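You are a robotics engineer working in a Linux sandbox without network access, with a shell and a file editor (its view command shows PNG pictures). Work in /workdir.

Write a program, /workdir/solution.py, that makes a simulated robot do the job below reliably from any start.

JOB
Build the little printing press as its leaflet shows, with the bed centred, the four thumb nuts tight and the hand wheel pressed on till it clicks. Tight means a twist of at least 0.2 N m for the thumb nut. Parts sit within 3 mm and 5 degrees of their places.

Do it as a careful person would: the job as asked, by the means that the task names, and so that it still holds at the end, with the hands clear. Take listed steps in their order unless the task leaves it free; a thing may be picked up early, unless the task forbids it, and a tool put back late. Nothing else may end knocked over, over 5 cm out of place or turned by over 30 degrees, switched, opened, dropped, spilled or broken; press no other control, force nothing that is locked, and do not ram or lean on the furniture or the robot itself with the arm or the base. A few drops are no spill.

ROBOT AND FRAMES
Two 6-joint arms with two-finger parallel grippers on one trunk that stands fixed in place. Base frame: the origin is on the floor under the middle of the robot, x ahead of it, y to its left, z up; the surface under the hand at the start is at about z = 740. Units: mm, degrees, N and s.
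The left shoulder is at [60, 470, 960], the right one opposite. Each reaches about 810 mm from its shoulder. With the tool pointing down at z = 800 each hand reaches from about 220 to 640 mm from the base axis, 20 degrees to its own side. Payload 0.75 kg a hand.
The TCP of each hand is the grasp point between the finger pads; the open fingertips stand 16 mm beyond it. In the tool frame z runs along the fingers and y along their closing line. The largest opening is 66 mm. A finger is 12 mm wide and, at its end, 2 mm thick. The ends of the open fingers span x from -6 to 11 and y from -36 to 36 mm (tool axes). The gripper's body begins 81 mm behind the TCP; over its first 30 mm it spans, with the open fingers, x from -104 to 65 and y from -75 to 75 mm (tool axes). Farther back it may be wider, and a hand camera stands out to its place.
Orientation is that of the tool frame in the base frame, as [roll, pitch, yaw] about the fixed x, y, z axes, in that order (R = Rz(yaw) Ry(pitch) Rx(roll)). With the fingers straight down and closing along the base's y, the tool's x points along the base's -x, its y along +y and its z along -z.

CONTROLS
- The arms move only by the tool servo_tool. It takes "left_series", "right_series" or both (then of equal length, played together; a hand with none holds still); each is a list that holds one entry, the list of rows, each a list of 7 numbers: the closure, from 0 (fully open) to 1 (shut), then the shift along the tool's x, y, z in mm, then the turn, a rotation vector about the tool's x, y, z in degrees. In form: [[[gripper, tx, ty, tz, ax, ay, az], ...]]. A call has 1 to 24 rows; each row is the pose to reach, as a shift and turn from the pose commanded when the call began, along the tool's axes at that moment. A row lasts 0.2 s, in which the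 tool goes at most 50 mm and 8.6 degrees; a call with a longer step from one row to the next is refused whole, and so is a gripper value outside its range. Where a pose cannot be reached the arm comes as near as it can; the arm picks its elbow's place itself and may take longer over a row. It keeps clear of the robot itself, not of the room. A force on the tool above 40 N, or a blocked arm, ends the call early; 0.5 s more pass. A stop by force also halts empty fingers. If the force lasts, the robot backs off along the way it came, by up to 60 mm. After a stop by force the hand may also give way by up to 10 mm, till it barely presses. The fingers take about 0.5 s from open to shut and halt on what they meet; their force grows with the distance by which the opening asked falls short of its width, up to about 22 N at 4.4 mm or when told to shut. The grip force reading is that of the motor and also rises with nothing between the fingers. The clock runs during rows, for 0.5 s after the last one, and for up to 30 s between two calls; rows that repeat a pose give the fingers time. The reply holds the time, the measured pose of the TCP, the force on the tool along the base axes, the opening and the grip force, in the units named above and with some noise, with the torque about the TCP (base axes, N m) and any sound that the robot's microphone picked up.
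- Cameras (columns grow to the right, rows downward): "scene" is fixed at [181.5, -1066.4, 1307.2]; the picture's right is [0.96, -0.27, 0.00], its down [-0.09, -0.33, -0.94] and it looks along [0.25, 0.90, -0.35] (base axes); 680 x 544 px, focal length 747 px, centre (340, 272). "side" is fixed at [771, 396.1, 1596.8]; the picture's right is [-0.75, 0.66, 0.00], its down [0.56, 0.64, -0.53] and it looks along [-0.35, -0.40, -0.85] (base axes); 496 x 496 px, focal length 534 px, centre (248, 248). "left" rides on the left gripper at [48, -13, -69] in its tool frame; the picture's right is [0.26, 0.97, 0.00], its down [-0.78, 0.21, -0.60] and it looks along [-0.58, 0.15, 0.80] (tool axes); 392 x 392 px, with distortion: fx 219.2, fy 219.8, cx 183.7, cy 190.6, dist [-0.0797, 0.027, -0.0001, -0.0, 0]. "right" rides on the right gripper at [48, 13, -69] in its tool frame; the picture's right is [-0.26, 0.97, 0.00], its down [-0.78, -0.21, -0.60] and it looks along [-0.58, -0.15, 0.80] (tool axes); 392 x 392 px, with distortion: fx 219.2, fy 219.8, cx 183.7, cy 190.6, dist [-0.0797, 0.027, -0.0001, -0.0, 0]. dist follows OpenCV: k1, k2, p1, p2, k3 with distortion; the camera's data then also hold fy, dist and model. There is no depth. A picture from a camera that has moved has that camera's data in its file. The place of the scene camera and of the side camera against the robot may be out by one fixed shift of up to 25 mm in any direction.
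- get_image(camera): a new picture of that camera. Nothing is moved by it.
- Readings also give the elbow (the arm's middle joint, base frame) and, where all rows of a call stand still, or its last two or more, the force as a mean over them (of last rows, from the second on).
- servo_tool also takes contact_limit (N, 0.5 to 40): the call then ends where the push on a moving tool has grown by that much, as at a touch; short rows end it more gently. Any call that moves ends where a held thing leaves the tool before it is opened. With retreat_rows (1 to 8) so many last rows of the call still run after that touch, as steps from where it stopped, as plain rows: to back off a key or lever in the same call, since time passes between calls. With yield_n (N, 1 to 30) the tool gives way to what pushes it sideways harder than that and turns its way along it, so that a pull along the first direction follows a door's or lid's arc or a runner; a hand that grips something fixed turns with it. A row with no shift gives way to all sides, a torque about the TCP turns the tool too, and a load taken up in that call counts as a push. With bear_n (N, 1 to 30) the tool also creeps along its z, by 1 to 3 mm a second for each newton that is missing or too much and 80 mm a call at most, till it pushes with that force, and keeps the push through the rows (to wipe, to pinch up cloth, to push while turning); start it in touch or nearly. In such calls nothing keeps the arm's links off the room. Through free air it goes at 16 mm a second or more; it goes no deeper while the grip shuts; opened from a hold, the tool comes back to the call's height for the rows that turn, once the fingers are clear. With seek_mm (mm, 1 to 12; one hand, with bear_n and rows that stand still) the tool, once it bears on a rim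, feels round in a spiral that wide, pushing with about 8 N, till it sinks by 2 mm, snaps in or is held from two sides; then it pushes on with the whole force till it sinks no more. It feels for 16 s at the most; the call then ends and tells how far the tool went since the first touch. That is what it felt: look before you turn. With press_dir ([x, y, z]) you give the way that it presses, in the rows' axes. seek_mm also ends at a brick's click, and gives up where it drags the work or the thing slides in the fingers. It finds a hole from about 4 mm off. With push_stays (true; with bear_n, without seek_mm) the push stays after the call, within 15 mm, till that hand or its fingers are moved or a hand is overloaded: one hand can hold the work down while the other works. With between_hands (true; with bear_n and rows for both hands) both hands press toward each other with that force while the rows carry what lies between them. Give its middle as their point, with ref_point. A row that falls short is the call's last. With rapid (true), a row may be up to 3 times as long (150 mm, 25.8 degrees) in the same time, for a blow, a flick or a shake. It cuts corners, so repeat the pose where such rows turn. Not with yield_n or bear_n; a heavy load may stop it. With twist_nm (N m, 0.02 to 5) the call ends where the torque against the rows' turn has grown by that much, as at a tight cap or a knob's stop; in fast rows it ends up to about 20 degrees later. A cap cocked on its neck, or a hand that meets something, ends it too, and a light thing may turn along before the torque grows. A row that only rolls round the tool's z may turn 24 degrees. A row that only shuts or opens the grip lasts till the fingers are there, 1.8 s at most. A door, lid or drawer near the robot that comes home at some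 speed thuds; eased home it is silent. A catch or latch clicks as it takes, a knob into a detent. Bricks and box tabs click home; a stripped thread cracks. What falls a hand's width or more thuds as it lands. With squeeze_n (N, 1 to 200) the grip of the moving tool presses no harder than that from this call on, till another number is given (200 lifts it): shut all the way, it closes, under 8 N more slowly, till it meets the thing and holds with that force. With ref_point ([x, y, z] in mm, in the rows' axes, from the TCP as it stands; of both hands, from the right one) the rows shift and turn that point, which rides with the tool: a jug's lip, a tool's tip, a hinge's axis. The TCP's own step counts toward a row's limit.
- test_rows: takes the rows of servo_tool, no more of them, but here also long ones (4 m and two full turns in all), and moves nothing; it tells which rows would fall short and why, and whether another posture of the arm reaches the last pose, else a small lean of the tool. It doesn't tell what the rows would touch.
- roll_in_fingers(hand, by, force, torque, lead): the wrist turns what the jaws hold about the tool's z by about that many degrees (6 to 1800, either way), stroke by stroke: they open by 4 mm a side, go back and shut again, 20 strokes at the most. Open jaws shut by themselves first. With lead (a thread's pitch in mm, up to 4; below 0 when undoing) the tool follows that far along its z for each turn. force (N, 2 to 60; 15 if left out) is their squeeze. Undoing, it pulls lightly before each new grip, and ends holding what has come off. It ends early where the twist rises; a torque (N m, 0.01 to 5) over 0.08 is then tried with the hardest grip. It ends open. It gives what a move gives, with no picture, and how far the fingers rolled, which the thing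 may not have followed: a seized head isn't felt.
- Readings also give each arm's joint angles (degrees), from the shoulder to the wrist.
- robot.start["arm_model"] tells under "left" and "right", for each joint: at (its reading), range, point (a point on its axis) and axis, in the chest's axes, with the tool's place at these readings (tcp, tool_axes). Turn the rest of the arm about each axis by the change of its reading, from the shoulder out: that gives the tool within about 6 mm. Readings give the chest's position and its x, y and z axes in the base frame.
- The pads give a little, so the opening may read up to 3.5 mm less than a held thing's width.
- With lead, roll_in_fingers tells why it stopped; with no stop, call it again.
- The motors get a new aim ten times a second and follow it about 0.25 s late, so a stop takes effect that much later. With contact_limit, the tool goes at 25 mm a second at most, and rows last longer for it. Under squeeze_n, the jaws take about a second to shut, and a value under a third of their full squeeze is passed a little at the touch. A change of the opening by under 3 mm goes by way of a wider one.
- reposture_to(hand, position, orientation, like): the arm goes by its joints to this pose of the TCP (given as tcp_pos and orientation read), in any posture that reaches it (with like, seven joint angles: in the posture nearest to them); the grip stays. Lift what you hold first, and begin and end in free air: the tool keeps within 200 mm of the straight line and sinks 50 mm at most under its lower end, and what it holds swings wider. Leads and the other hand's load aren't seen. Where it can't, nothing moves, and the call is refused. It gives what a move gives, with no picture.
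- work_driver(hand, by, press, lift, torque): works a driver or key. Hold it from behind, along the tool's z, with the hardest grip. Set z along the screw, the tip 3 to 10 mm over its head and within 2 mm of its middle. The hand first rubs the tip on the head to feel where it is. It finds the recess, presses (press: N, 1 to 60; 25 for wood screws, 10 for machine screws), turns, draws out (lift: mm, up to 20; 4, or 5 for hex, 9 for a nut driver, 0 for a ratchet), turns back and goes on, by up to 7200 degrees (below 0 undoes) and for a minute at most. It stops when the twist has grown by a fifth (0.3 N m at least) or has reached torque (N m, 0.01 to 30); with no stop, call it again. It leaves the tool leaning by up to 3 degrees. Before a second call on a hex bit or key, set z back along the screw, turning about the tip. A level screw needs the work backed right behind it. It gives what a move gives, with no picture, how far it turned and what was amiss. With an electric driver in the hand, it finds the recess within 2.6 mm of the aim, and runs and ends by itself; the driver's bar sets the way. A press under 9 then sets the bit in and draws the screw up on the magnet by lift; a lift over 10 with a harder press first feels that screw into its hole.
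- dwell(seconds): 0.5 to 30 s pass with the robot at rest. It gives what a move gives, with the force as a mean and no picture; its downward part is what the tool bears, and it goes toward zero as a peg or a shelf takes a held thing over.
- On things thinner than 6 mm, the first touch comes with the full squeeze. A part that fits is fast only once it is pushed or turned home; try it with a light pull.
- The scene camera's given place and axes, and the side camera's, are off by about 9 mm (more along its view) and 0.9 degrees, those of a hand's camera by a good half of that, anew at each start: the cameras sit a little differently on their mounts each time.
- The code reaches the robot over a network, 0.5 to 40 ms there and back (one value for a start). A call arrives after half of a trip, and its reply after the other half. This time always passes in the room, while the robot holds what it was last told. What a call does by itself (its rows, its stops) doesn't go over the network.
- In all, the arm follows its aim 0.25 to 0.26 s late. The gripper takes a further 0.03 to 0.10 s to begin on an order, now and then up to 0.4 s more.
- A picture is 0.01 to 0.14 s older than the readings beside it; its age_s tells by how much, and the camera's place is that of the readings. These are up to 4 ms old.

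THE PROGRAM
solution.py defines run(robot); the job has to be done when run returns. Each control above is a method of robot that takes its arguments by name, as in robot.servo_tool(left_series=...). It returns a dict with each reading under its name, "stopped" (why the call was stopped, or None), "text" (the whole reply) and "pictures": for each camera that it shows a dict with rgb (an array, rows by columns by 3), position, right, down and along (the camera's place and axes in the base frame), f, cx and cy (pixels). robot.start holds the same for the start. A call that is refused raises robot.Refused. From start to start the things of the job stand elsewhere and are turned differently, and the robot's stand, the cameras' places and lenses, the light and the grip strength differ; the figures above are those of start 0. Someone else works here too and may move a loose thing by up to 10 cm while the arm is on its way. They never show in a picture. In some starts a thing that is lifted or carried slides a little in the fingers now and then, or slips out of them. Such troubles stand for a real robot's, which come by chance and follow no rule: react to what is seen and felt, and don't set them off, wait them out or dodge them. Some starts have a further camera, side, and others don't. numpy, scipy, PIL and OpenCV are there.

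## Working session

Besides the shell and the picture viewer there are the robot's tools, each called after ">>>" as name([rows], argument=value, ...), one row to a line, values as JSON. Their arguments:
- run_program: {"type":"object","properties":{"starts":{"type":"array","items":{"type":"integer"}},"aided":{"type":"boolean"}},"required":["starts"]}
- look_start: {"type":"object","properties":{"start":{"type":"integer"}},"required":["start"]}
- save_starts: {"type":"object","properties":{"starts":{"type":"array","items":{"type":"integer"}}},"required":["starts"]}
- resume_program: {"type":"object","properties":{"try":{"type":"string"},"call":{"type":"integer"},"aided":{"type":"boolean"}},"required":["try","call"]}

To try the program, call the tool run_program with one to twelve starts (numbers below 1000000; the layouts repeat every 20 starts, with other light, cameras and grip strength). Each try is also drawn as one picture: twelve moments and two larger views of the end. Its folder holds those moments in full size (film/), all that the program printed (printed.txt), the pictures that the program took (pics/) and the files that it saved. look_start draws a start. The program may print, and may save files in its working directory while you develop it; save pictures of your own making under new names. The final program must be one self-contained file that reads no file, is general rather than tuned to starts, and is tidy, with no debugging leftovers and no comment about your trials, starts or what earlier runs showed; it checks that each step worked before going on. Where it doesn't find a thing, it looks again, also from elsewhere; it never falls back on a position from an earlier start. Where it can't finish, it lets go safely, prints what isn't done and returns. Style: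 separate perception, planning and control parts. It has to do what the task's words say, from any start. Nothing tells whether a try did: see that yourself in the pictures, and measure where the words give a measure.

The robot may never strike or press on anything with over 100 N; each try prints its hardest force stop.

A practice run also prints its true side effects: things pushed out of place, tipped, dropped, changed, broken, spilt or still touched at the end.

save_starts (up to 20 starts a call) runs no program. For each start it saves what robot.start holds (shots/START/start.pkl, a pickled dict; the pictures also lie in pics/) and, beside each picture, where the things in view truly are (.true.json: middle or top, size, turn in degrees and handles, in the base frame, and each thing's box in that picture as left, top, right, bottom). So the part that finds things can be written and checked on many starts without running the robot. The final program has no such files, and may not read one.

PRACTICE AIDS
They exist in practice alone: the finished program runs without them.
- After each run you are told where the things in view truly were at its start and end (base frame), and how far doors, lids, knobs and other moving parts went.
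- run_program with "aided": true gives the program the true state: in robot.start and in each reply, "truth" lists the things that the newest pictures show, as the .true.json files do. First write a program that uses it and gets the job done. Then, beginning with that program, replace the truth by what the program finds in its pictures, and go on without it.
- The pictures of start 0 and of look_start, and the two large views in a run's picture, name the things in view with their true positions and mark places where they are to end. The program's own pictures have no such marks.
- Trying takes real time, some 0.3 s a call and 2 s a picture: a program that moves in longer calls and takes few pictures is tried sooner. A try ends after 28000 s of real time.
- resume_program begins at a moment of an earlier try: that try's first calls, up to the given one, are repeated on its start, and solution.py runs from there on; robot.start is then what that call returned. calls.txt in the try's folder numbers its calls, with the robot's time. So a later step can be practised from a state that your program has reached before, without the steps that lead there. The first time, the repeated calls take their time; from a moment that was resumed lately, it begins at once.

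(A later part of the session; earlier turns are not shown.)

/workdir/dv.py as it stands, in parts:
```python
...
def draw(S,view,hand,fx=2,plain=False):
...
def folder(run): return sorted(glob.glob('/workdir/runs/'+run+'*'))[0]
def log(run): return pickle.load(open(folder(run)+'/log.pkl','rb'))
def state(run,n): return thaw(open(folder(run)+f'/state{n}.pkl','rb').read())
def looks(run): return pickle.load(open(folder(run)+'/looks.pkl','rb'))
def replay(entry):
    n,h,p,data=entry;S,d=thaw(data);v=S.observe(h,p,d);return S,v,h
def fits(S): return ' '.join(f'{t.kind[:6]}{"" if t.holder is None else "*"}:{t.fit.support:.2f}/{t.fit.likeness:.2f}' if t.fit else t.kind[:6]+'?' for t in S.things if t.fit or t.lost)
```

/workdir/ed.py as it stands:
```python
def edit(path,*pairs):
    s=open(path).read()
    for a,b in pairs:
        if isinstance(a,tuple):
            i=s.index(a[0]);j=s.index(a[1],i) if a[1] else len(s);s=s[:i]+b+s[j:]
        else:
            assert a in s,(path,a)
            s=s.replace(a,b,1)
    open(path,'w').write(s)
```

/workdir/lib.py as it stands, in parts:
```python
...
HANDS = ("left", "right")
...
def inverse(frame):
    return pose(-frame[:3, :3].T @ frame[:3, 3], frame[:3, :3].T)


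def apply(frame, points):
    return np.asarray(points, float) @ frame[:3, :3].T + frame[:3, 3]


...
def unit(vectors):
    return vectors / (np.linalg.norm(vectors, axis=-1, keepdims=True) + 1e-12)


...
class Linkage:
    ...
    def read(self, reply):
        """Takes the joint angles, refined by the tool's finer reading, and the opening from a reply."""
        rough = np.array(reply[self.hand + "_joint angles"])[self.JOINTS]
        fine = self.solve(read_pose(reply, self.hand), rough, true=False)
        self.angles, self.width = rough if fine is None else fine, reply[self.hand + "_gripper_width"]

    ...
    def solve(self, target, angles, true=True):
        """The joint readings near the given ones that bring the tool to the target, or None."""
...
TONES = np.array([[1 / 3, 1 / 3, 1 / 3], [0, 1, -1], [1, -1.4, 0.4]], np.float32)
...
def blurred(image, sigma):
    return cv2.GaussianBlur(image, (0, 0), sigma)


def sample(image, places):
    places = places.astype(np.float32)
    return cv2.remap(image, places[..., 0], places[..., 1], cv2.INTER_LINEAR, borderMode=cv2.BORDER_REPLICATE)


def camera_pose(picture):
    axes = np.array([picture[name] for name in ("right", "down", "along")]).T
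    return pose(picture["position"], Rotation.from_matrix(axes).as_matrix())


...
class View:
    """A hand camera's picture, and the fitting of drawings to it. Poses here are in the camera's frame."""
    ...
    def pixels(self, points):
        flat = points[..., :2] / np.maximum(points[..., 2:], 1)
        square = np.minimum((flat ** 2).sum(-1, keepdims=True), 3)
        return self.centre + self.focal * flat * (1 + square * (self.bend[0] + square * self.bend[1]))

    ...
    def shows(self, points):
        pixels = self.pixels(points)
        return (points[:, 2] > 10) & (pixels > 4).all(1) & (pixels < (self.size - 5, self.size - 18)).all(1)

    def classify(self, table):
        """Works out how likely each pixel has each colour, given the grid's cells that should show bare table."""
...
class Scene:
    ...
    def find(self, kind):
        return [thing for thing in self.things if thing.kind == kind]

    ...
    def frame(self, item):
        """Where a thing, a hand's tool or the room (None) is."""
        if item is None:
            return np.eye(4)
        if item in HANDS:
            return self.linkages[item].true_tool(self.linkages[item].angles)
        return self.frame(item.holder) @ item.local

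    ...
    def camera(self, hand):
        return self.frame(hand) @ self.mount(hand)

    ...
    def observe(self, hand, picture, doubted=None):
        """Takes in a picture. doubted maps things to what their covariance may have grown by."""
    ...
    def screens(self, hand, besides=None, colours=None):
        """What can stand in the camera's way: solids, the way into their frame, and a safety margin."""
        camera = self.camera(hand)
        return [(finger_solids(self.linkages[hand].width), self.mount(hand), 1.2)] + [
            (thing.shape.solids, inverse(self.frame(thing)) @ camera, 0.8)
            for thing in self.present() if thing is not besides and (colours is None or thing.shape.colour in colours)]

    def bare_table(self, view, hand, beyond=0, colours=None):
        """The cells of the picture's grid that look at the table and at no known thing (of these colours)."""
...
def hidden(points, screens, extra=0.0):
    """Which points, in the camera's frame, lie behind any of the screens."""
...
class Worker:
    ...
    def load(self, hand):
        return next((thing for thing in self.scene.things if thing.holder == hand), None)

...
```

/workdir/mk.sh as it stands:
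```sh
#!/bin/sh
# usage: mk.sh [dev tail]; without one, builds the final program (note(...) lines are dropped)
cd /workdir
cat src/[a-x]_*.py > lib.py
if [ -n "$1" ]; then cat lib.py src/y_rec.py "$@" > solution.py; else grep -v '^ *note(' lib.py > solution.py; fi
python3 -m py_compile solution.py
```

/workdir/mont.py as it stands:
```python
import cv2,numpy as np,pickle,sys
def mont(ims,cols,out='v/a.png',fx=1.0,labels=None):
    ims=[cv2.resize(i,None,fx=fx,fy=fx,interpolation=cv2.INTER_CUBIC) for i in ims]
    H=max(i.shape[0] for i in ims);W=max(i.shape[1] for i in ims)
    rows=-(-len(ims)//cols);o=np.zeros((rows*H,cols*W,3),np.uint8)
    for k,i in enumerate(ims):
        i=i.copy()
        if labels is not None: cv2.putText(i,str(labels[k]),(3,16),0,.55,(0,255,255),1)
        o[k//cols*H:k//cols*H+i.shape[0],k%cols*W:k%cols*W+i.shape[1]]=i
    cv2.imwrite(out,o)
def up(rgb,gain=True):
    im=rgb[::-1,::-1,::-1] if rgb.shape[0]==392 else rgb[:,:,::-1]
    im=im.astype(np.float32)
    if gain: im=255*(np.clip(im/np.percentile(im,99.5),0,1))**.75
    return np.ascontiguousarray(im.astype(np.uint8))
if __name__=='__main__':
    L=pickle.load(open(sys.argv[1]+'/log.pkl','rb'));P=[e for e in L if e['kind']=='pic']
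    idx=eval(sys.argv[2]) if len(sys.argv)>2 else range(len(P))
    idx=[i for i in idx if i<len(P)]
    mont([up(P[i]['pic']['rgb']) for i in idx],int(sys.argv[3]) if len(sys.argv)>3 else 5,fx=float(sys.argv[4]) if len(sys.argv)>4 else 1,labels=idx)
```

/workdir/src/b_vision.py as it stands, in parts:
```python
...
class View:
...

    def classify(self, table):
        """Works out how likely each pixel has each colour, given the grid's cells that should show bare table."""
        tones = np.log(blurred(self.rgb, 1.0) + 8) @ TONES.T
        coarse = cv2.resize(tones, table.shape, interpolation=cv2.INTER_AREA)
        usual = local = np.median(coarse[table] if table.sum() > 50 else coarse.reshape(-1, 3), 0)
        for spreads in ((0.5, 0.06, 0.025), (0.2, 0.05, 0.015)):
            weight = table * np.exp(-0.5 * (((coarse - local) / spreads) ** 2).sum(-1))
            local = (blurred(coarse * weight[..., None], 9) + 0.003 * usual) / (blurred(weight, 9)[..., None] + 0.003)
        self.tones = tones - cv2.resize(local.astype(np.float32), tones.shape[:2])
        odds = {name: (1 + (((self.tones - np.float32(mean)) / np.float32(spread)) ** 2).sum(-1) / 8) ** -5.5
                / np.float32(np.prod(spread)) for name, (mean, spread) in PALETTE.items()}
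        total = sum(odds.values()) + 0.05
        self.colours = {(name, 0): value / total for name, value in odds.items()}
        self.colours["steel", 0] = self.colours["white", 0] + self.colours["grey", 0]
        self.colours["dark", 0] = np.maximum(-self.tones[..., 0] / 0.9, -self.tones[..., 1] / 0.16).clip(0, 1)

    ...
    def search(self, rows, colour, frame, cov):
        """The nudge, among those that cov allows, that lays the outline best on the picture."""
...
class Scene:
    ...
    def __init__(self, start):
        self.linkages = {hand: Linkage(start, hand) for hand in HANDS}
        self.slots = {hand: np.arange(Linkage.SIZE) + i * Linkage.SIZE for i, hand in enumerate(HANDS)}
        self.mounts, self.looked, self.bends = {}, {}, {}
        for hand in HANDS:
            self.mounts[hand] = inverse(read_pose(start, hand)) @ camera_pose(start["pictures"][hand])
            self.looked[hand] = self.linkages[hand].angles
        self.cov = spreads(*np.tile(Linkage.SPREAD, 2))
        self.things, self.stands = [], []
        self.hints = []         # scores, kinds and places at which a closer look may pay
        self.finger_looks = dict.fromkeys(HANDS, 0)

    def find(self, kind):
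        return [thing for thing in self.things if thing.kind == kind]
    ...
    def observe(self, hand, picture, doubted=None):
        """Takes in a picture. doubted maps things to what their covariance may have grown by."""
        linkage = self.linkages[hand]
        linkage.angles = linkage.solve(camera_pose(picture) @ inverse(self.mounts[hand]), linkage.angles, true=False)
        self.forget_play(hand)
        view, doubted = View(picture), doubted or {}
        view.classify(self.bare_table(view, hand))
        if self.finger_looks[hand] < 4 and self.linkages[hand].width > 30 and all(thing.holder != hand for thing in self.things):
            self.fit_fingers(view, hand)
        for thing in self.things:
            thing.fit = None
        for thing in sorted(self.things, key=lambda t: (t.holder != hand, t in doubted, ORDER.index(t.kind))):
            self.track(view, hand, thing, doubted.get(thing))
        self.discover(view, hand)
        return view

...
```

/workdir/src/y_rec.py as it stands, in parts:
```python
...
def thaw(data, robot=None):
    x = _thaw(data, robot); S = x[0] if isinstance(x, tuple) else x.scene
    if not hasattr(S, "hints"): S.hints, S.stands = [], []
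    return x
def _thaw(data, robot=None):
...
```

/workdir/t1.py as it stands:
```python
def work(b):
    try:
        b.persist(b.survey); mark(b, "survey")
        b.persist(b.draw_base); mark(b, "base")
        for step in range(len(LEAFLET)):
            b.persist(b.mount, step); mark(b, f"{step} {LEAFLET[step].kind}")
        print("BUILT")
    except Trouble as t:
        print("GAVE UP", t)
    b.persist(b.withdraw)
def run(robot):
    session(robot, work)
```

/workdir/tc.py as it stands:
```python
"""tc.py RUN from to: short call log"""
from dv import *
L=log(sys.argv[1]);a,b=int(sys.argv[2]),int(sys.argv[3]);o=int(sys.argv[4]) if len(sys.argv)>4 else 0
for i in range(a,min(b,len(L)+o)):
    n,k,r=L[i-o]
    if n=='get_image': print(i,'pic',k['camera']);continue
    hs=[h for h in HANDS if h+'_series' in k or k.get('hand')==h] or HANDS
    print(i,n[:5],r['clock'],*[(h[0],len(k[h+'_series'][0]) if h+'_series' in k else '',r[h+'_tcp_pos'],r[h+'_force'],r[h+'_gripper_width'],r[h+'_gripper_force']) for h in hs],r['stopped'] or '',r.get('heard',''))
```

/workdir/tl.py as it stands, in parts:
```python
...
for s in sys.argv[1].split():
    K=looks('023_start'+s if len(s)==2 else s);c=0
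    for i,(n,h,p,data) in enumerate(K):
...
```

View /workdir/v/a.png

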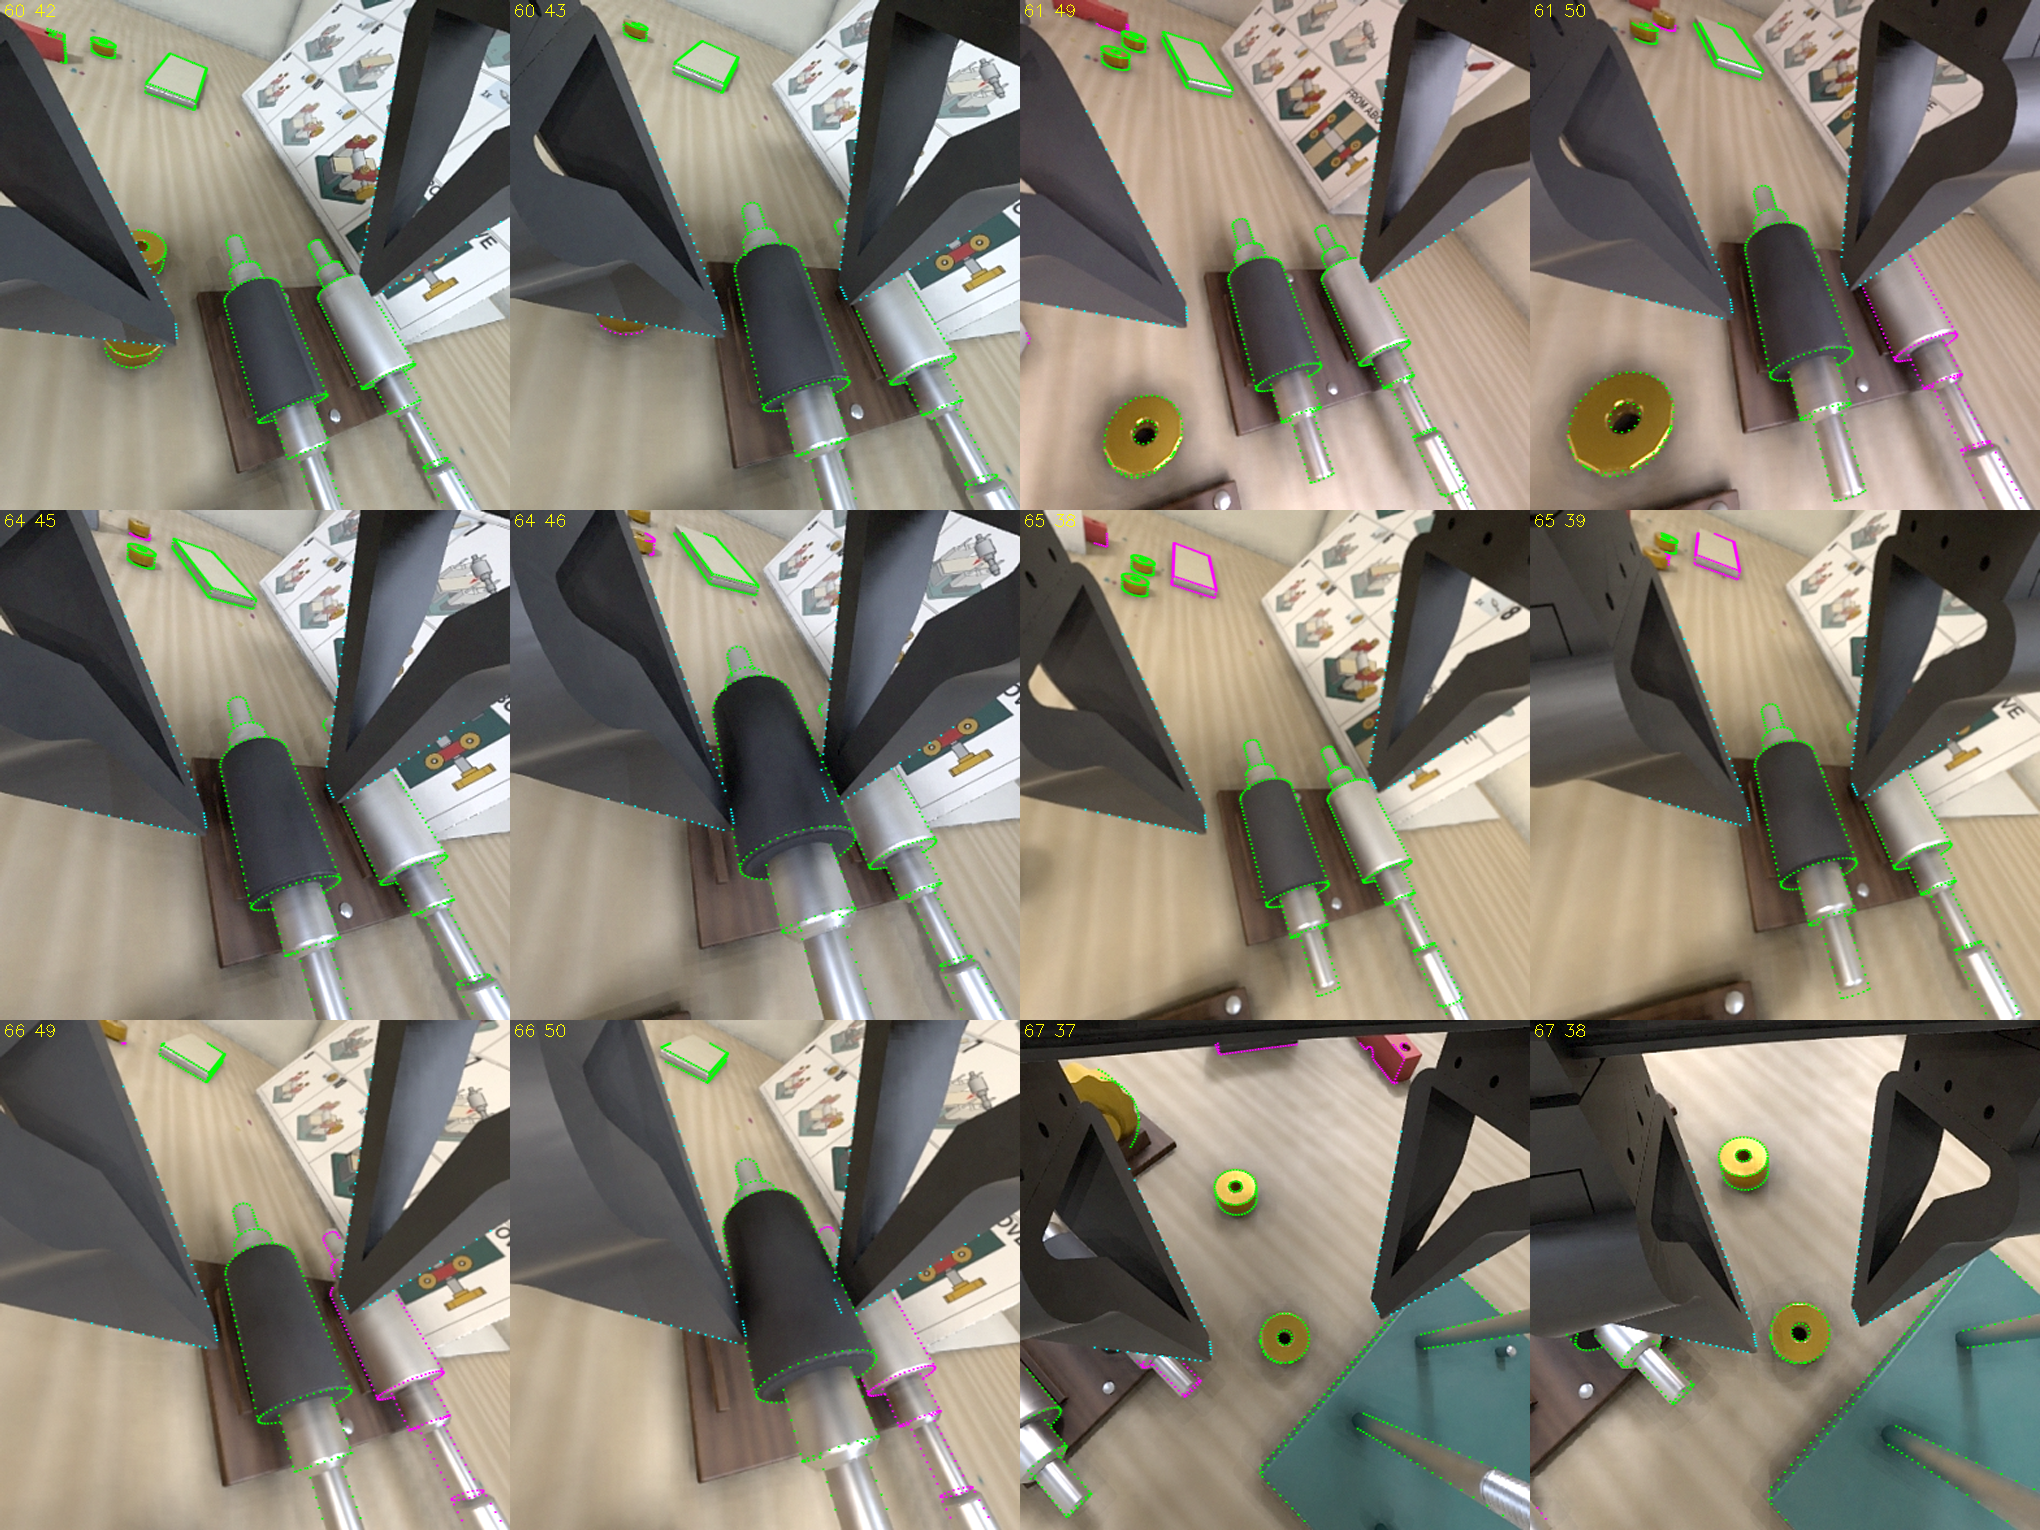

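```bash
cd /workdir && cat > tq.py <<'E'
from dv import *
kind=sys.argv[2];out=[]
for s in sys.argv[1].split():
    K=looks('023_start'+s);c=0;R=[]
    for i,(n,h,p,data) in enumerate(K):
        S,d=thaw(data)
        T=S.find(kind)
        if not T or T[0].lost: continue
        t=T[0];seen=inverse(camera_pose(p))@S.frame(t)
        if np.linalg.norm(seen[:3,3])>330: continue
        linkage=S.linkages[h];a=linkage.solve(camera_pose(p) @ inverse(S.mounts[h]), linkage.angles, true=False)
        if a is None: continue
        linkage.angles=a;seen=inverse(S.camera(h))@S.frame(t)
        v=View(p);eye=inverse(seen)[:3,3];u=unit(eye*(1,0,1));w=np.cross(Y,u)
        P=np.array([y*Y+15.9*(np.cos(a)*u+np.sin(a)*w) for y in np.linspace(-26,26,8) for a in np.linspace(-.95,.95,9)])
        P=apply(seen,P);ok=v.shows(P)&~hidden(P,S.screens(h,t))
        if ok.mean()<.6: continue
        v.classify(S.bare_table(v,h));px=v.pixels(P[ok])[None];tn=sample(v.tones,px)[0];st=sample(v.colours['steel',0],px)[0]
        R.append((i,t.holder if t.holder in HANDS or t.holder is None else 'b',np.linalg.norm(seen[:3,3]),np.percentile(tn,[15,50,85],axis=0).T,st.mean()));out.append(tn)
    for r in R[::max(1,len(R)//4)][:5]: print(s,r[0],r[1],round(r[2]),(r[3]*100).round().astype(int).tolist(),round(float(r[4]),2))
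E
python3 tq.py "60 61 64 65 66 67" "silver roller"
```

```text
60 8 None 277 [[-28, 44, 79], [-22, -17, -14], [-3, -2, 7]] 0.78
60 125 b 134 [[0, 32, 64], [-21, -19, -12], [-4, -3, 0]] 0.84
60 181 b 140 [[-13, 5, 15], [-15, -13, -9], [-3, -3, -1]] 0.73
60 223 b 150 [[-48, 4, 8], [-7, -1, 1], [-16, 0, 1]] 0.01
61 49 None 188 [[-61, 14, 22], [-13, -10, -5], [-3, -1, 4]] 0.52
61 50 None 164 [[-79, 10, 17], [-11, -8, -3], [-2, -1, 9]] 0.37
61 51 None 157 [[-66, -3, 16], [-9, -7, 3], [-2, -1, 8]] 0.21
61 74 None 301 [[-100, 12, 34], [-13, -3, 7], [-3, 1, 9]] 0.38
61 75 None 289 [[-129, 9, 41], [-13, -1, 9], [-3, 3, 12]] 0.33
64 8 None 282 [[-30, 45, 63], [-20, -17, -14], [-3, -2, 5]] 0.78
64 152 b 159 [[-2, 23, 31], [-17, -16, -11], [-3, -3, -1]] 0.83
64 198 b 136 [[-14, 4, 15], [-16, -13, -9], [-4, -3, -2]] 0.73
64 236 b 166 [[-23, -8, 5], [-17, -12, -10], [3, 12, 25]] 0.15
65 38 None 201 [[-32, 37, 47], [-18, -16, -11], [-3, -2, 3]] 0.78
65 248 b 163 [[10, 25, 31], [-17, -16, -12], [-3, -2, 0]] 0.9
65 289 b 147 [[3, 32, 51], [-18, -16, -10], [-3, -2, -1]] 0.85
65 330 b 200 [[7, 13, 20], [-15, -14, -12], [-3, -2, 0]] 0.89
65 423 b 225 [[6, 16, 33], [-21, -18, -13], [-3, -2, -1]] 0.93
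66 48 None 184 [[-56, 20, 31], [-13, -11, -5], [-3, -1, 7]] 0.61
66 49 None 159 [[-70, 16, 29], [-13, -10, -2], [-2, 0, 9]] 0.5
66 94 None 128 [[37, 79, 90], [-13, -12, -6], [-17, -16, -11]] 0.34
67 8 None 304 [[-35, 38, 62], [-20, -17, -12], [-3, -2, 6]] 0.76
67 253 b 128 [[8, 38, 67], [-26, -23, -14], [-4, -3, -1]] 0.94
67 357 b 230 [[2, 9, 17], [-16, -14, -12], [-2, 0, 8]] 0.67
67 504 b 189 [[1, 15, 19], [-14, -14, -11], [-3, -2, 1]] 0.83
```

```bash
cd /workdir && cat > tcl.py <<'E'
"""tcl.py "start:index ...": picture, table mask and colour classes"""
from dv import *
ims=[];lab=[]
COL={'table':(200,170,120),'shade':(120,100,70),'cream':(255,240,170),'white':(255,255,255),'grey':(120,140,220),'black':(0,0,0),'brown':(110,50,20),'green':(0,140,90),'red':(220,0,0),'yellow':(255,200,0)}
for x in sys.argv[1].split():
    s,i=x.split(':');K=looks('023_start'+s if len(s)==2 else s);n,h,p,data=K[int(i)];S,d=thaw(data)
    c0=View.classify;m=[]
    def cl(self,t,*a): m.append(t);return c0(self,t,*a)
    View.classify=cl;v=S.observe(h,p,d);View.classify=c0
    print(x,fits(S))
    im=sum(v.colours[k,0][...,None]*np.array(c,float) for k,c in COL.items())
    mk=cv2.resize(m[0].astype(np.uint8),(392,392),interpolation=0);im[(mk>0)&(np.indices((392,392)).sum(0)%6==0)]=(255,0,255)
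    ims+=[draw(S,v,h,1.3),np.ascontiguousarray(cv2.resize(im.clip(0,255).astype(np.uint8)[::-1,::-1,::-1],None,fx=1.3,fy=1.3))];lab+=[x,'']
mont.mont(ims,4,labels=lab)
E
python3 tcl.py "66:94 64:130 66:96 66:98"; cat mont.py | head -30; grep -A12 "== 7 bed" runs/023_start65/printed.txt | cut -c1-150
```

```text
66:94 nut:0.90/0.71 silver?
64:130 silver?
66:96 nut:0.95/0.77 nut:0.82/0.82 nut:0.77/0.78 wheel:0.91/0.70 silver?
66:98 wheel:0.84/0.67 silver?
import cv2,numpy as np,pickle,sys
def mont(ims,cols,out='v/a.png',fx=1.0,labels=None):
    ims=[cv2.resize(i,None,fx=fx,fy=fx,interpolation=cv2.INTER_CUBIC) for i in ims]
    H=max(i.shape[0] for i in ims);W=max(i.shape[1] for i in ims)
    rows=-(-len(ims)//cols);o=np.zeros((rows*H,cols*W,3),np.uint8)
    for k,i in enumerate(ims):
        i=i.copy()
        if labels is not None: cv2.putText(i,str(labels[k]),(3,16),0,.55,(0,255,255),1)
        o[k//cols*H:k//cols*H+i.shape[0],k%cols*W:k%cols*W+i.shape[1]]=i
    cv2.imwrite(out,o)
def up(rgb,gain=True):
    im=rgb[::-1,::-1,::-1] if rgb.shape[0]==392 else rgb[:,:,::-1]
    im=im.astype(np.float32)
    if gain: im=255*(np.clip(im/np.percentile(im,99.5),0,1))**.75
    return np.ascontiguousarray(im.astype(np.uint8))
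if __name__=='__main__':
    L=pickle.load(open(sys.argv[1]+'/log.pkl','rb'));P=[e for e in L if e['kind']=='pic']
    idx=eval(sys.argv[2]) if len(sys.argv)>2 else range(len(P))
    idx=[i for i in idx if i<len(P)]
    mont([up(P[i]['pic']['rgb']) for i in idx],int(sys.argv[3]) if len(sys.argv)>3 else 5,fx=float(sys.argv[4]) if len(sys.argv)>4 else 1,labels=idx)
== 7 bed call 974 clock 1286.3 real 2267
TROUBLE the silver roller is not where it was 1296.0
TROUBLE the silver roller is not where it was 1309.5
pick right silver roller [ 680.6 -153.   760.1] tilt 36 32 39.5 1444.3
TROUBLE the fingers did not close on the silver roller 1444.3
pick right silver roller [ 680.6 -149.7  760.2] tilt 31 32 33.9 1505.0
peck silver roller [0. 0.] [0.3 0.1 9.1 0.5 0.1 0.1]
   slide 4.5 None [ 0.5  0.7  6.6  0.   0.3 -0.3] [-3.1, -2.9, 2.8]
   slide 2.1 2.1 [-1.7 -1.7  3.4  0.   0.4  0.2] [-1.0, -1.9, 3.2]
   slide -1 3.4 [ 0.  -0.7  0.3  0.1  0.4  0. ] [0.5, 2.9, 7.5]
   slide -3.7 3.5 [-0.7 -0.1  0.7  0.3  0.6  0.2] [-8.1, -11.5, 7.2]
seated silver roller [-0.1  0.4  0.3 -0.  -0.1  0.2] [85.4 39.8 85.4] 1524.8
== 8 silver roller call 1088 clock 1524.8 real 2581
```

View /workdir/v/a.png

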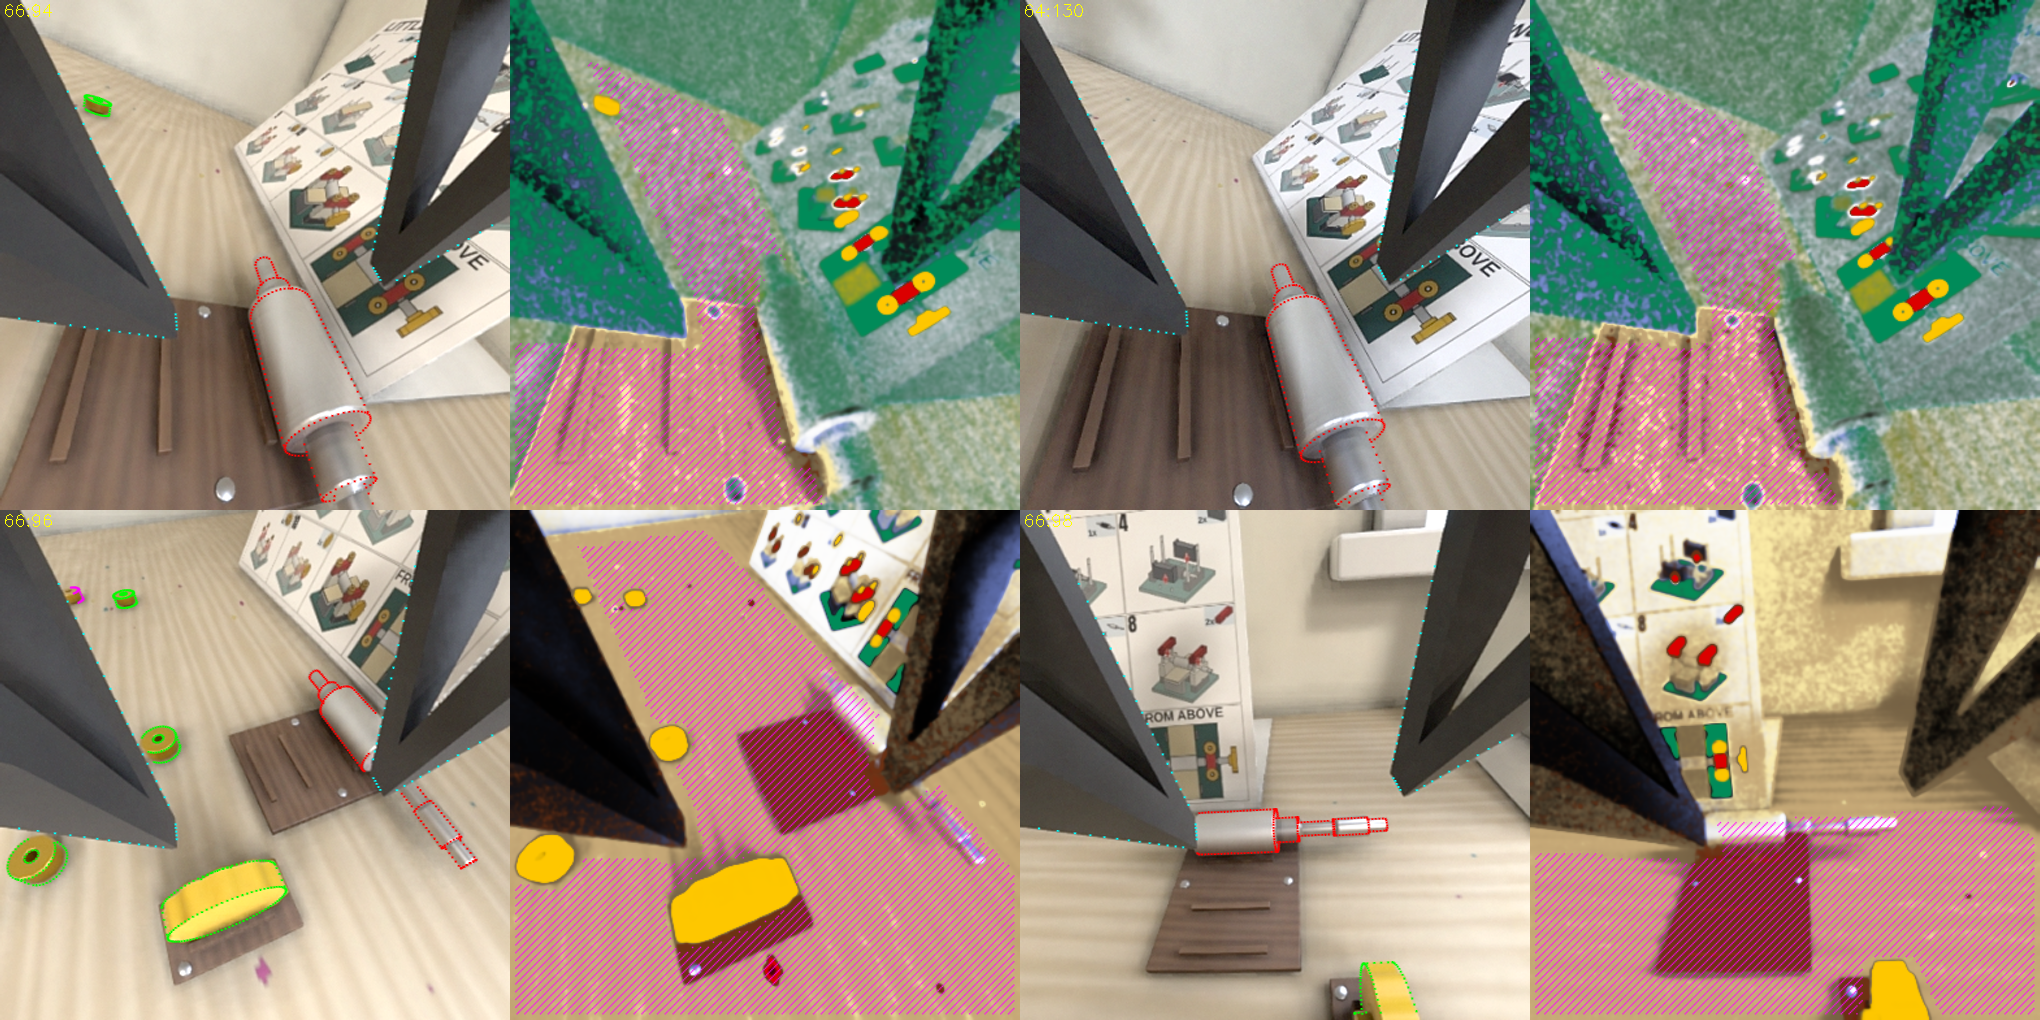

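```bash
cd /workdir && cat > tq2.py <<'E'
from dv import *
for s in sys.argv[1].split():
    K=looks('023_start'+s);R={h:[] for h in HANDS}
    for i,(n,h,p,data) in list(enumerate(K))[::3]:
        S,d=thaw(data)
        linkage=S.linkages[h];a=linkage.solve(camera_pose(p) @ inverse(S.mounts[h]), linkage.angles, true=False)
        if a is None: continue
        linkage.angles=a;v=View(p);m=S.bare_table(v,h)
        tones = np.log(blurred(v.rgb, 1.0) + 8) @ TONES.T
        coarse = cv2.resize(tones, m.shape, interpolation=cv2.INTER_AREA)
        R[h].append((i,m.sum(),*(100*np.median(coarse[m],0) if m.sum() else (0,0,0))))
    for h in HANDS:
        A=np.array(R[h]);ok=A[:,1]>50;med=np.median(A[ok,2:],0)
        print(s,h,len(A),'cells pct',np.percentile(A[:,1],[0,5,25,50]).round(),'med',med,'dev pct5/25/75/95',np.percentile(A[ok,2:]-med,[5,25,75,95],axis=0).T.round().tolist())
        print('    odd',[(int(a[0]),int(a[1]),(a[2:]-med).round().tolist()) for a in A if abs(a[3]-med[1])>7 or abs(a[4]-med[2])>2.5][:6])
E
python3 tq2.py "60 61 64 67"
```

```text
60 left 36 cells pct [ 912. 1066. 1788. 2969.] med [444.8  16.    0.9] dev pct5/25/75/95 [[-41.0, -12.0, 8.0, 14.0], [-2.0, -1.0, 1.0, 3.0], [-0.0, -0.0, 0.0, 0.0]]
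    odd []
60 right 46 cells pct [ 560.  696. 1672. 2472.] med [439.3  13.2  -1. ] dev pct5/25/75/95 [[-67.0, -18.0, 8.0, 15.0], [-2.0, -1.0, 1.0, 2.0], [-1.0, -0.0, 0.0, 1.0]]
    odd [(105, 2335, [-73.0, 1.0, 12.0]), (108, 1873, [-104.0, 0.0, 13.0])]
61 left 29 cells pct [ 983. 1161. 2828. 3628.] med [436.8  16.6   6.1] dev pct5/25/75/95 [[-11.0, -8.0, 6.0, 13.0], [-2.0, -1.0, 1.0, 2.0], [-0.0, -0.0, 0.0, 0.0]]
    odd []
61 right 21 cells pct [1150. 1190. 2130. 2871.] med [459.8  11.3   9.8] dev pct5/25/75/95 [[-31.0, -13.0, 16.0, 25.0], [-2.0, -1.0, 1.0, 3.0], [-0.0, -0.0, 0.0, 0.0]]
    odd []
64 left 35 cells pct [1308. 1555. 2011. 2903.] med [445.7  12.7   2.3] dev pct5/25/75/95 [[-22.0, -7.0, 3.0, 11.0], [-2.0, -1.0, 0.0, 1.0], [-0.0, -0.0, 0.0, 0.0]]
    odd []
64 right 59 cells pct [ 529.  915. 1778. 2955.] med [446.7  10.6   2.3] dev pct5/25/75/95 [[-53.0, -25.0, 6.0, 14.0], [-1.0, -1.0, 1.0, 2.0], [-0.0, -0.0, 0.0, 0.0]]
    odd [(132, 2059, [-104.0, 2.0, 13.0])]
67 left 91 cells pct [ 804. 1038. 1692. 2910.] med [438.2  16.1   7.4] dev pct5/25/75/95 [[-34.0, -5.0, 3.0, 9.0], [-3.0, -1.0, 1.0, 1.0], [-0.0, -0.0, 0.0, 0.0]]
    odd [(546, 2409, [-66.0, -20.0, -1.0])]
67 right 109 cells pct [1074. 1290. 2773. 3393.] med [460.   14.6   4.1] dev pct5/25/75/95 [[-37.0, -9.0, 4.0, 10.0], [-1.0, -0.0, 0.0, 2.0], [-0.0, -0.0, 0.0, 0.0]]
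    odd []
```

```bash
cd /workdir && cat > /tmp/e.py <<'E'
from ed import edit
edit('src/b_vision.py',
('''    def classify(self, table):
        """Works out how likely each pixel has each colour, given the grid's cells that should show bare table."""''',
'''    def classify(self, table, history):
        """Works out how likely each pixel has each colour, given the grid's cells that should show bare table and
        the table's tones in this camera's earlier pictures."""'''),
('''        usual = local = np.median(coarse[table] if table.sum() > 50 else coarse.reshape(-1, 3), 0)
''','''        history.append(np.median(coarse[table] if table.sum() > 50 else coarse.reshape(-1, 3), 0))
        usual = local = np.median(history, 0)
'''),
('''        self.finger_looks = dict.fromkeys(HANDS, 0)
''','''        self.finger_looks = dict.fromkeys(HANDS, 0)
        self.table_tones = {hand: [] for hand in HANDS}
'''),
('view.classify(self.bare_table(view, hand))','view.classify(self.bare_table(view, hand), self.table_tones[hand])'),
)
edit('dv.py',('''def looks(run): return pickle.load(open(folder(run)+'/looks.pkl','rb'))''',
'''TT={h:[] for h in HANDS}
def looks(run):
    K=pickle.load(open(folder(run)+'/looks.pkl','rb'))
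    for h in HANDS: TT[h]=[]
    for n,h,p,data in K[:12]:
        S,d=_thaw(data)
        if hasattr(S,'table_tones'): break
        l=S.linkages[h];l.angles=l.solve(camera_pose(p)@inverse(S.mounts[h]),l.angles,true=False);v=View(p);v.classify(S.bare_table(v,h),TT[h])
    return K
thaw0=thaw
def thaw(data,robot=None):
    x=thaw0(data,robot);S=x[0] if isinstance(x,tuple) else x.scene
    if not hasattr(S,'table_tones'): S.table_tones={h:list(TT[h]) for h in HANDS}
    return x'''))
E
python3 /tmp/e.py 2>&1 || (cp /tmp/e.py e_.py; python3 e_.py); ./mk.sh t1.py; for s in 60 64 65 67; do grep -A26 "== 14 nut" runs/023_start$s/printed.txt | grep -v "slide" | cut -c1-120 | head -16; python3 -c "
from dv import *
import re
c=int(re.search(r'== 14 nut call (\d+)',open(folder('023_start$s')+'/printed.txt').read())[1]);K=looks('023_start$s')
print([(i,k[0]) for i,k in enumerate(K) if c<k[0]][:14])"; done
```

```text
== 14 nut call 1046 clock 1546.2 real 3172
pick right wheel [ 544.1 -240.1  773.8] tilt 0 54 53.7 1559.0
peck wheel [0. 0.] [ 0.7  0.1 18.  -0.3  0.8  0.3]
peck wheel [0. 0.] [ 0.3  0.4 17.7 -0.1  0.5  0.4]
peck wheel [1.3 0. ] [ 1.3  0.2 17.2 -0.1  0.3  0.2]
peck wheel [0.4 1.2] [ 0.9  1.8 17.1 -0.1  0.8  0.5]
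peck wheel [-1.1  0.8] [-1.5  0.4 18.3 -0.1  0.1  0.3]
   press 4 [-1.6 -0.5 -1.1  0.1  1.4 -1. ] [2.5, -2.7, -3.8] snap
   press 7 [-1.5  0.4 -2.1  1.   2.6 -2.6] [-3.8, -17.7, -3.5] None
   press 10 [-2.5  0.  -9.6  3.3  5.5 -4.5] [1.6, -12.3, -5.7] None
pressed [-2.7 -0.9 -2.8  3.6  5.5 -4.5]
TROUBLE the wheel does not click home 1605.2
pick right wheel [302.4 -87.4 826.8] tilt 6 54 54.4 1617.9
   press 4 [-3.2  0.2 -2.7  4.   6.5  0.6] [3.2, -2.8, -1.9] None
   press 7 [-3.2  0.4 -3.   4.2  7.3 -0.6] [-2.0, -14.1, -1.3] None
   press 10 [-3.5  0.2 -8.1  5.4  9.6 -2.2] [2.2, -12.2, -3.0] None
[(207, 1048), (208, 1050), (209, 1058), (210, 1060), (211, 1062), (212, 1071), (213, 1077), (214, 1083), (215, 1089), (216, 1102), (217, 1107), (218, 1109), (219, 1117), (220, 1122)]
== 14 nut call 1106 clock 1615.7 real 3098
pick right wheel [ 560.  -226.9  773.1] tilt 5 54 53.6 1629.7
peck wheel [0. 0.] [-0.1  0.1 17.1 -0.2  0.4  0.1]
peck wheel [0. 0.] [ 0.2 -0.3 17.7 -0.2  0.4 -0.2]
peck wheel [1.3 0. ] [ 1.2 -0.3 17.5 -0.3  0.4  0.1]
peck wheel [0.4 1.2] [ 0.7  0.6 17.6 -0.   0.4 -0.1]
peck wheel [-1.1  0.8] [-0.7  0.1 17.7  0.2  0.1  0.3]
   press 4 [-2.2  0.5 -0.7  0.2  1.1 -0.5] [3.0, -1.4, -5.0] snap
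   press 7 [-2.5  0.9 -1.2  0.6  1.9 -1.9] [-1.6, -13.3, -2.5] None
   press 10 [ -3.   -5.1 -10.1   2.3   4.3  -3.9] [-4.3, -16.8, -7.2] None
pressed [-2.7  0.9 -2.   0.1  4.3 -4.2]
TROUBLE the wheel does not click home 1675.1
pick right wheel [295.8 -85.3 825.8] tilt 2 54 53.7 1687.6
   press 4 [-2.6  1.  -0.5 -0.   1.3  1.7] [-2.5, -9.2, -5.9] None
   press 7 [-2.7  1.4 -1.7  0.7  2.   0.9] [3.3, -5.4, -1.9] None
   press 10 [-2.9  0.5 -6.3  2.   3.5 -0.1] [-0.2, -12.6, -3.3] None
[(227, 1108), (228, 1110), (229, 1116), (230, 1118), (231, 1120), (232, 1128), (233, 1134), (234, 1141), (235, 1147), (236, 1157), (237, 1162), (238, 1164), (239, 1176), (240, 1178)]
== 14 nut call 1535 clock 2202.8 real 4082
pick right wheel [ 553.8 -233.1  773.7] tilt 0 54 20.4 2215.2
TROUBLE the fingers did not close on the wheel 2215.2
TROUBLE a wheel is not to be found 2458.6
TROUBLE a wheel is not to be found 2697.8
GAVE UP a wheel is not to be found
[(315, 1537), (316, 1539), (317, 1549), (318, 1551), (319, 1554), (320, 1556), (321, 1558), (322, 1560), (323, 1562), (324, 1564), (325, 1566), (326, 1568), (327, 1570), (328, 1572)]
== 14 nut call 1325 clock 1897.5 real 3552
pick right wheel [ 561.8 -226.   772.7] tilt 6 54 52.8 1910.2
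peck wheel [0. 0.] [-0.4  0.3 17.5 -0.1  0.7 -0.1]
peck wheel [0. 0.] [ 0.   0.5 17.4 -0.1  0.6  0.2]
peck wheel [1.3 0. ] [ 1.3  0.6 18.2  0.2  0.3 -0.1]
peck wheel [0.4 1.2] [ 0.5  1.5 18.6 -0.2  0.3  0.2]
peck wheel [-1.1  0.8] [-1.4  0.3 16.4  0.1  0.4  0.2]
   press 4 [-1.3 -0.3 -0.5  0.1  1.  -0.4] [-0.7, -4.3, -7.0] snap
   press 7 [-0.6  0.7 -2.1  1.2  2.1 -1.4] [5.0, -4.6, -2.9] None
TROUBLE a part slipped out of the fingers 1957.7
DROPPED wheel [290.9 -72.7 834.9]
TROUBLE a wheel is not to be found 2333.6
TROUBLE the wheel is not where it was 2366.8
TROUBLE the wheel is not where it was 2432.6
TROUBLE the wheel is not where it was 2647.8
TROUBLE the wheel is not where it was 2830.8
[(306, 1327), (307, 1329), (308, 1337), (309, 1339), (310, 1341), (311, 1350), (312, 1359), (313, 1365), (314, 1372), (315, 1385), (316, 1387), (317, 1389), (318, 1391), (319, 1393)]
```

```bash
cd /workdir && cat > tm.py <<'E'
"""tm.py "start:index ..." cols fx [plain]: looks from several runs"""
from dv import *
ims=[];lab=[];cur=None
for x in sys.argv[1].split():
    s,i=x.split(':')
    if s!=cur: K=looks('023_start'+s if len(s)==2 else s);cur=s
    S,v,h=replay(K[int(i)]);ims.append(draw(S,v,h,float(sys.argv[3]),len(sys.argv)>4));lab.append(x[-9:]);print(x,fits(S))
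mont.mont(ims,int(sys.argv[2]),labels=lab)
E
python3 tm.py "65:315 65:316 65:317 65:318 64:227 64:228 64:229 64:231 64:232 64:236 64:237 64:238" 4 1.3; python3 tc.py 023_start65 1536 1549 | cut -c1-170
```

```text
65:315 wheel:0.78/0.73
65:316 wheel:0.62/0.74
65:317 wheel?
65:318 wheel?
64:227 wheel:0.69/0.73
64:228 wheel?
64:229 
64:231 clamp*:1.00/0.82 rest*:0.98/0.61 bed*:0.71/0.49 wheel*:0.65/0.69 nut*:0.80/0.51 nut*:0.83/0.53 clamp*:1.00/0.84 spacer*:1.00/0.84
64:232 clamp*:1.00/0.80 rest*:0.96/0.63 bed*:0.68/0.47 wheel*:0.66/0.65 nut*:0.79/0.56 nut*:0.83/0.56 clamp*:0.86/0.83 spacer*:1.00/0.84
64:236 base:0.95/0.73 nut*:0.74/0.55 clamp*:1.00/0.81 nut*:0.63/0.46 nut*:0.85/0.63 nut*:0.84/0.60 clamp*:0.90/0.79
64:237 base:1.00/0.83 nut*:0.92/0.65 clamp*:1.00/0.81 spacer*:1.00/0.37 nut*:0.90/0.71 rest*:0.93/0.52 bed*:0.93/0.54 wheel*:0.85/0.78 nut*:0.86/0.72 nut*:0.82/0.74 clamp*:1.00/0.78 spacer*:1.00/0.81
64:238 base:1.00/0.83 nut*:0.92/0.53 clamp*:1.00/0.83 spacer*:1.00/0.62 nut*:0.89/0.56 rest*:0.95/0.63 bed*:0.77/0.44 wheel*:0.72/0.75 nut*:0.85/0.68 nut*:0.84/0.70 clamp*:1.00/0.78 spacer*:1.00/0.81
1536 servo 2207.3 ('r', 14, [562.3, -210.1, 841.5], [3.0, 0.4, 5.1], 66.1, 0.0)  
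1537 pic right
1538 servo 2209.1 ('r', 4, [566.0, -215.2, 813.8], [20.8, 10.0, -2.3], 66.1, 0.1)  
1539 pic right
1540 servo 2210.3 ('r', 1, [565.2, -217.7, 811.0], [22.4, 10.7, -4.1], 66.1, 0.0)  
1541 servo 2211.0 ('r', 1, [565.5, -219.6, 811.0], [23.3, 11.6, -4.2], 66.1, 0.1)  
1542 servo 2212.8 ('r', 6, [567.1, -218.3, 788.6], [22.6, 11.1, -5.7], 66.1, 0.1)  
1543 servo 2213.5 ('r', 1, [566.1, -219.0, 788.1], [23.4, 12.4, -5.7], 66.1, 0.1)  
1544 servo 2214.3 ('r', 1, [565.7, -219.1, 788.1], [23.4, 11.5, -5.2], 66.0, 0.0)  
1545 servo 2215.2 ('r', 1, [564.1, -216.5, 789.9], [-1.4, 0.3, 0.3], 20.4, 33.3)  
1546 servo 2216.2 ('r', 1, [565.9, -220.1, 790.5], [8.9, 4.5, -4.2], 32.5, 0.0)  
1547 servo 2217.7 ('r', 5, [580.8, -214.9, 838.5], [1.9, 1.5, -6.9], 32.5, 0.0)  
1548 servo 2221.9 ('r', 17, [546.1, -238.0, 859.3], [2.1, 1.5, 5.4], 65.6, 0.1)  
```

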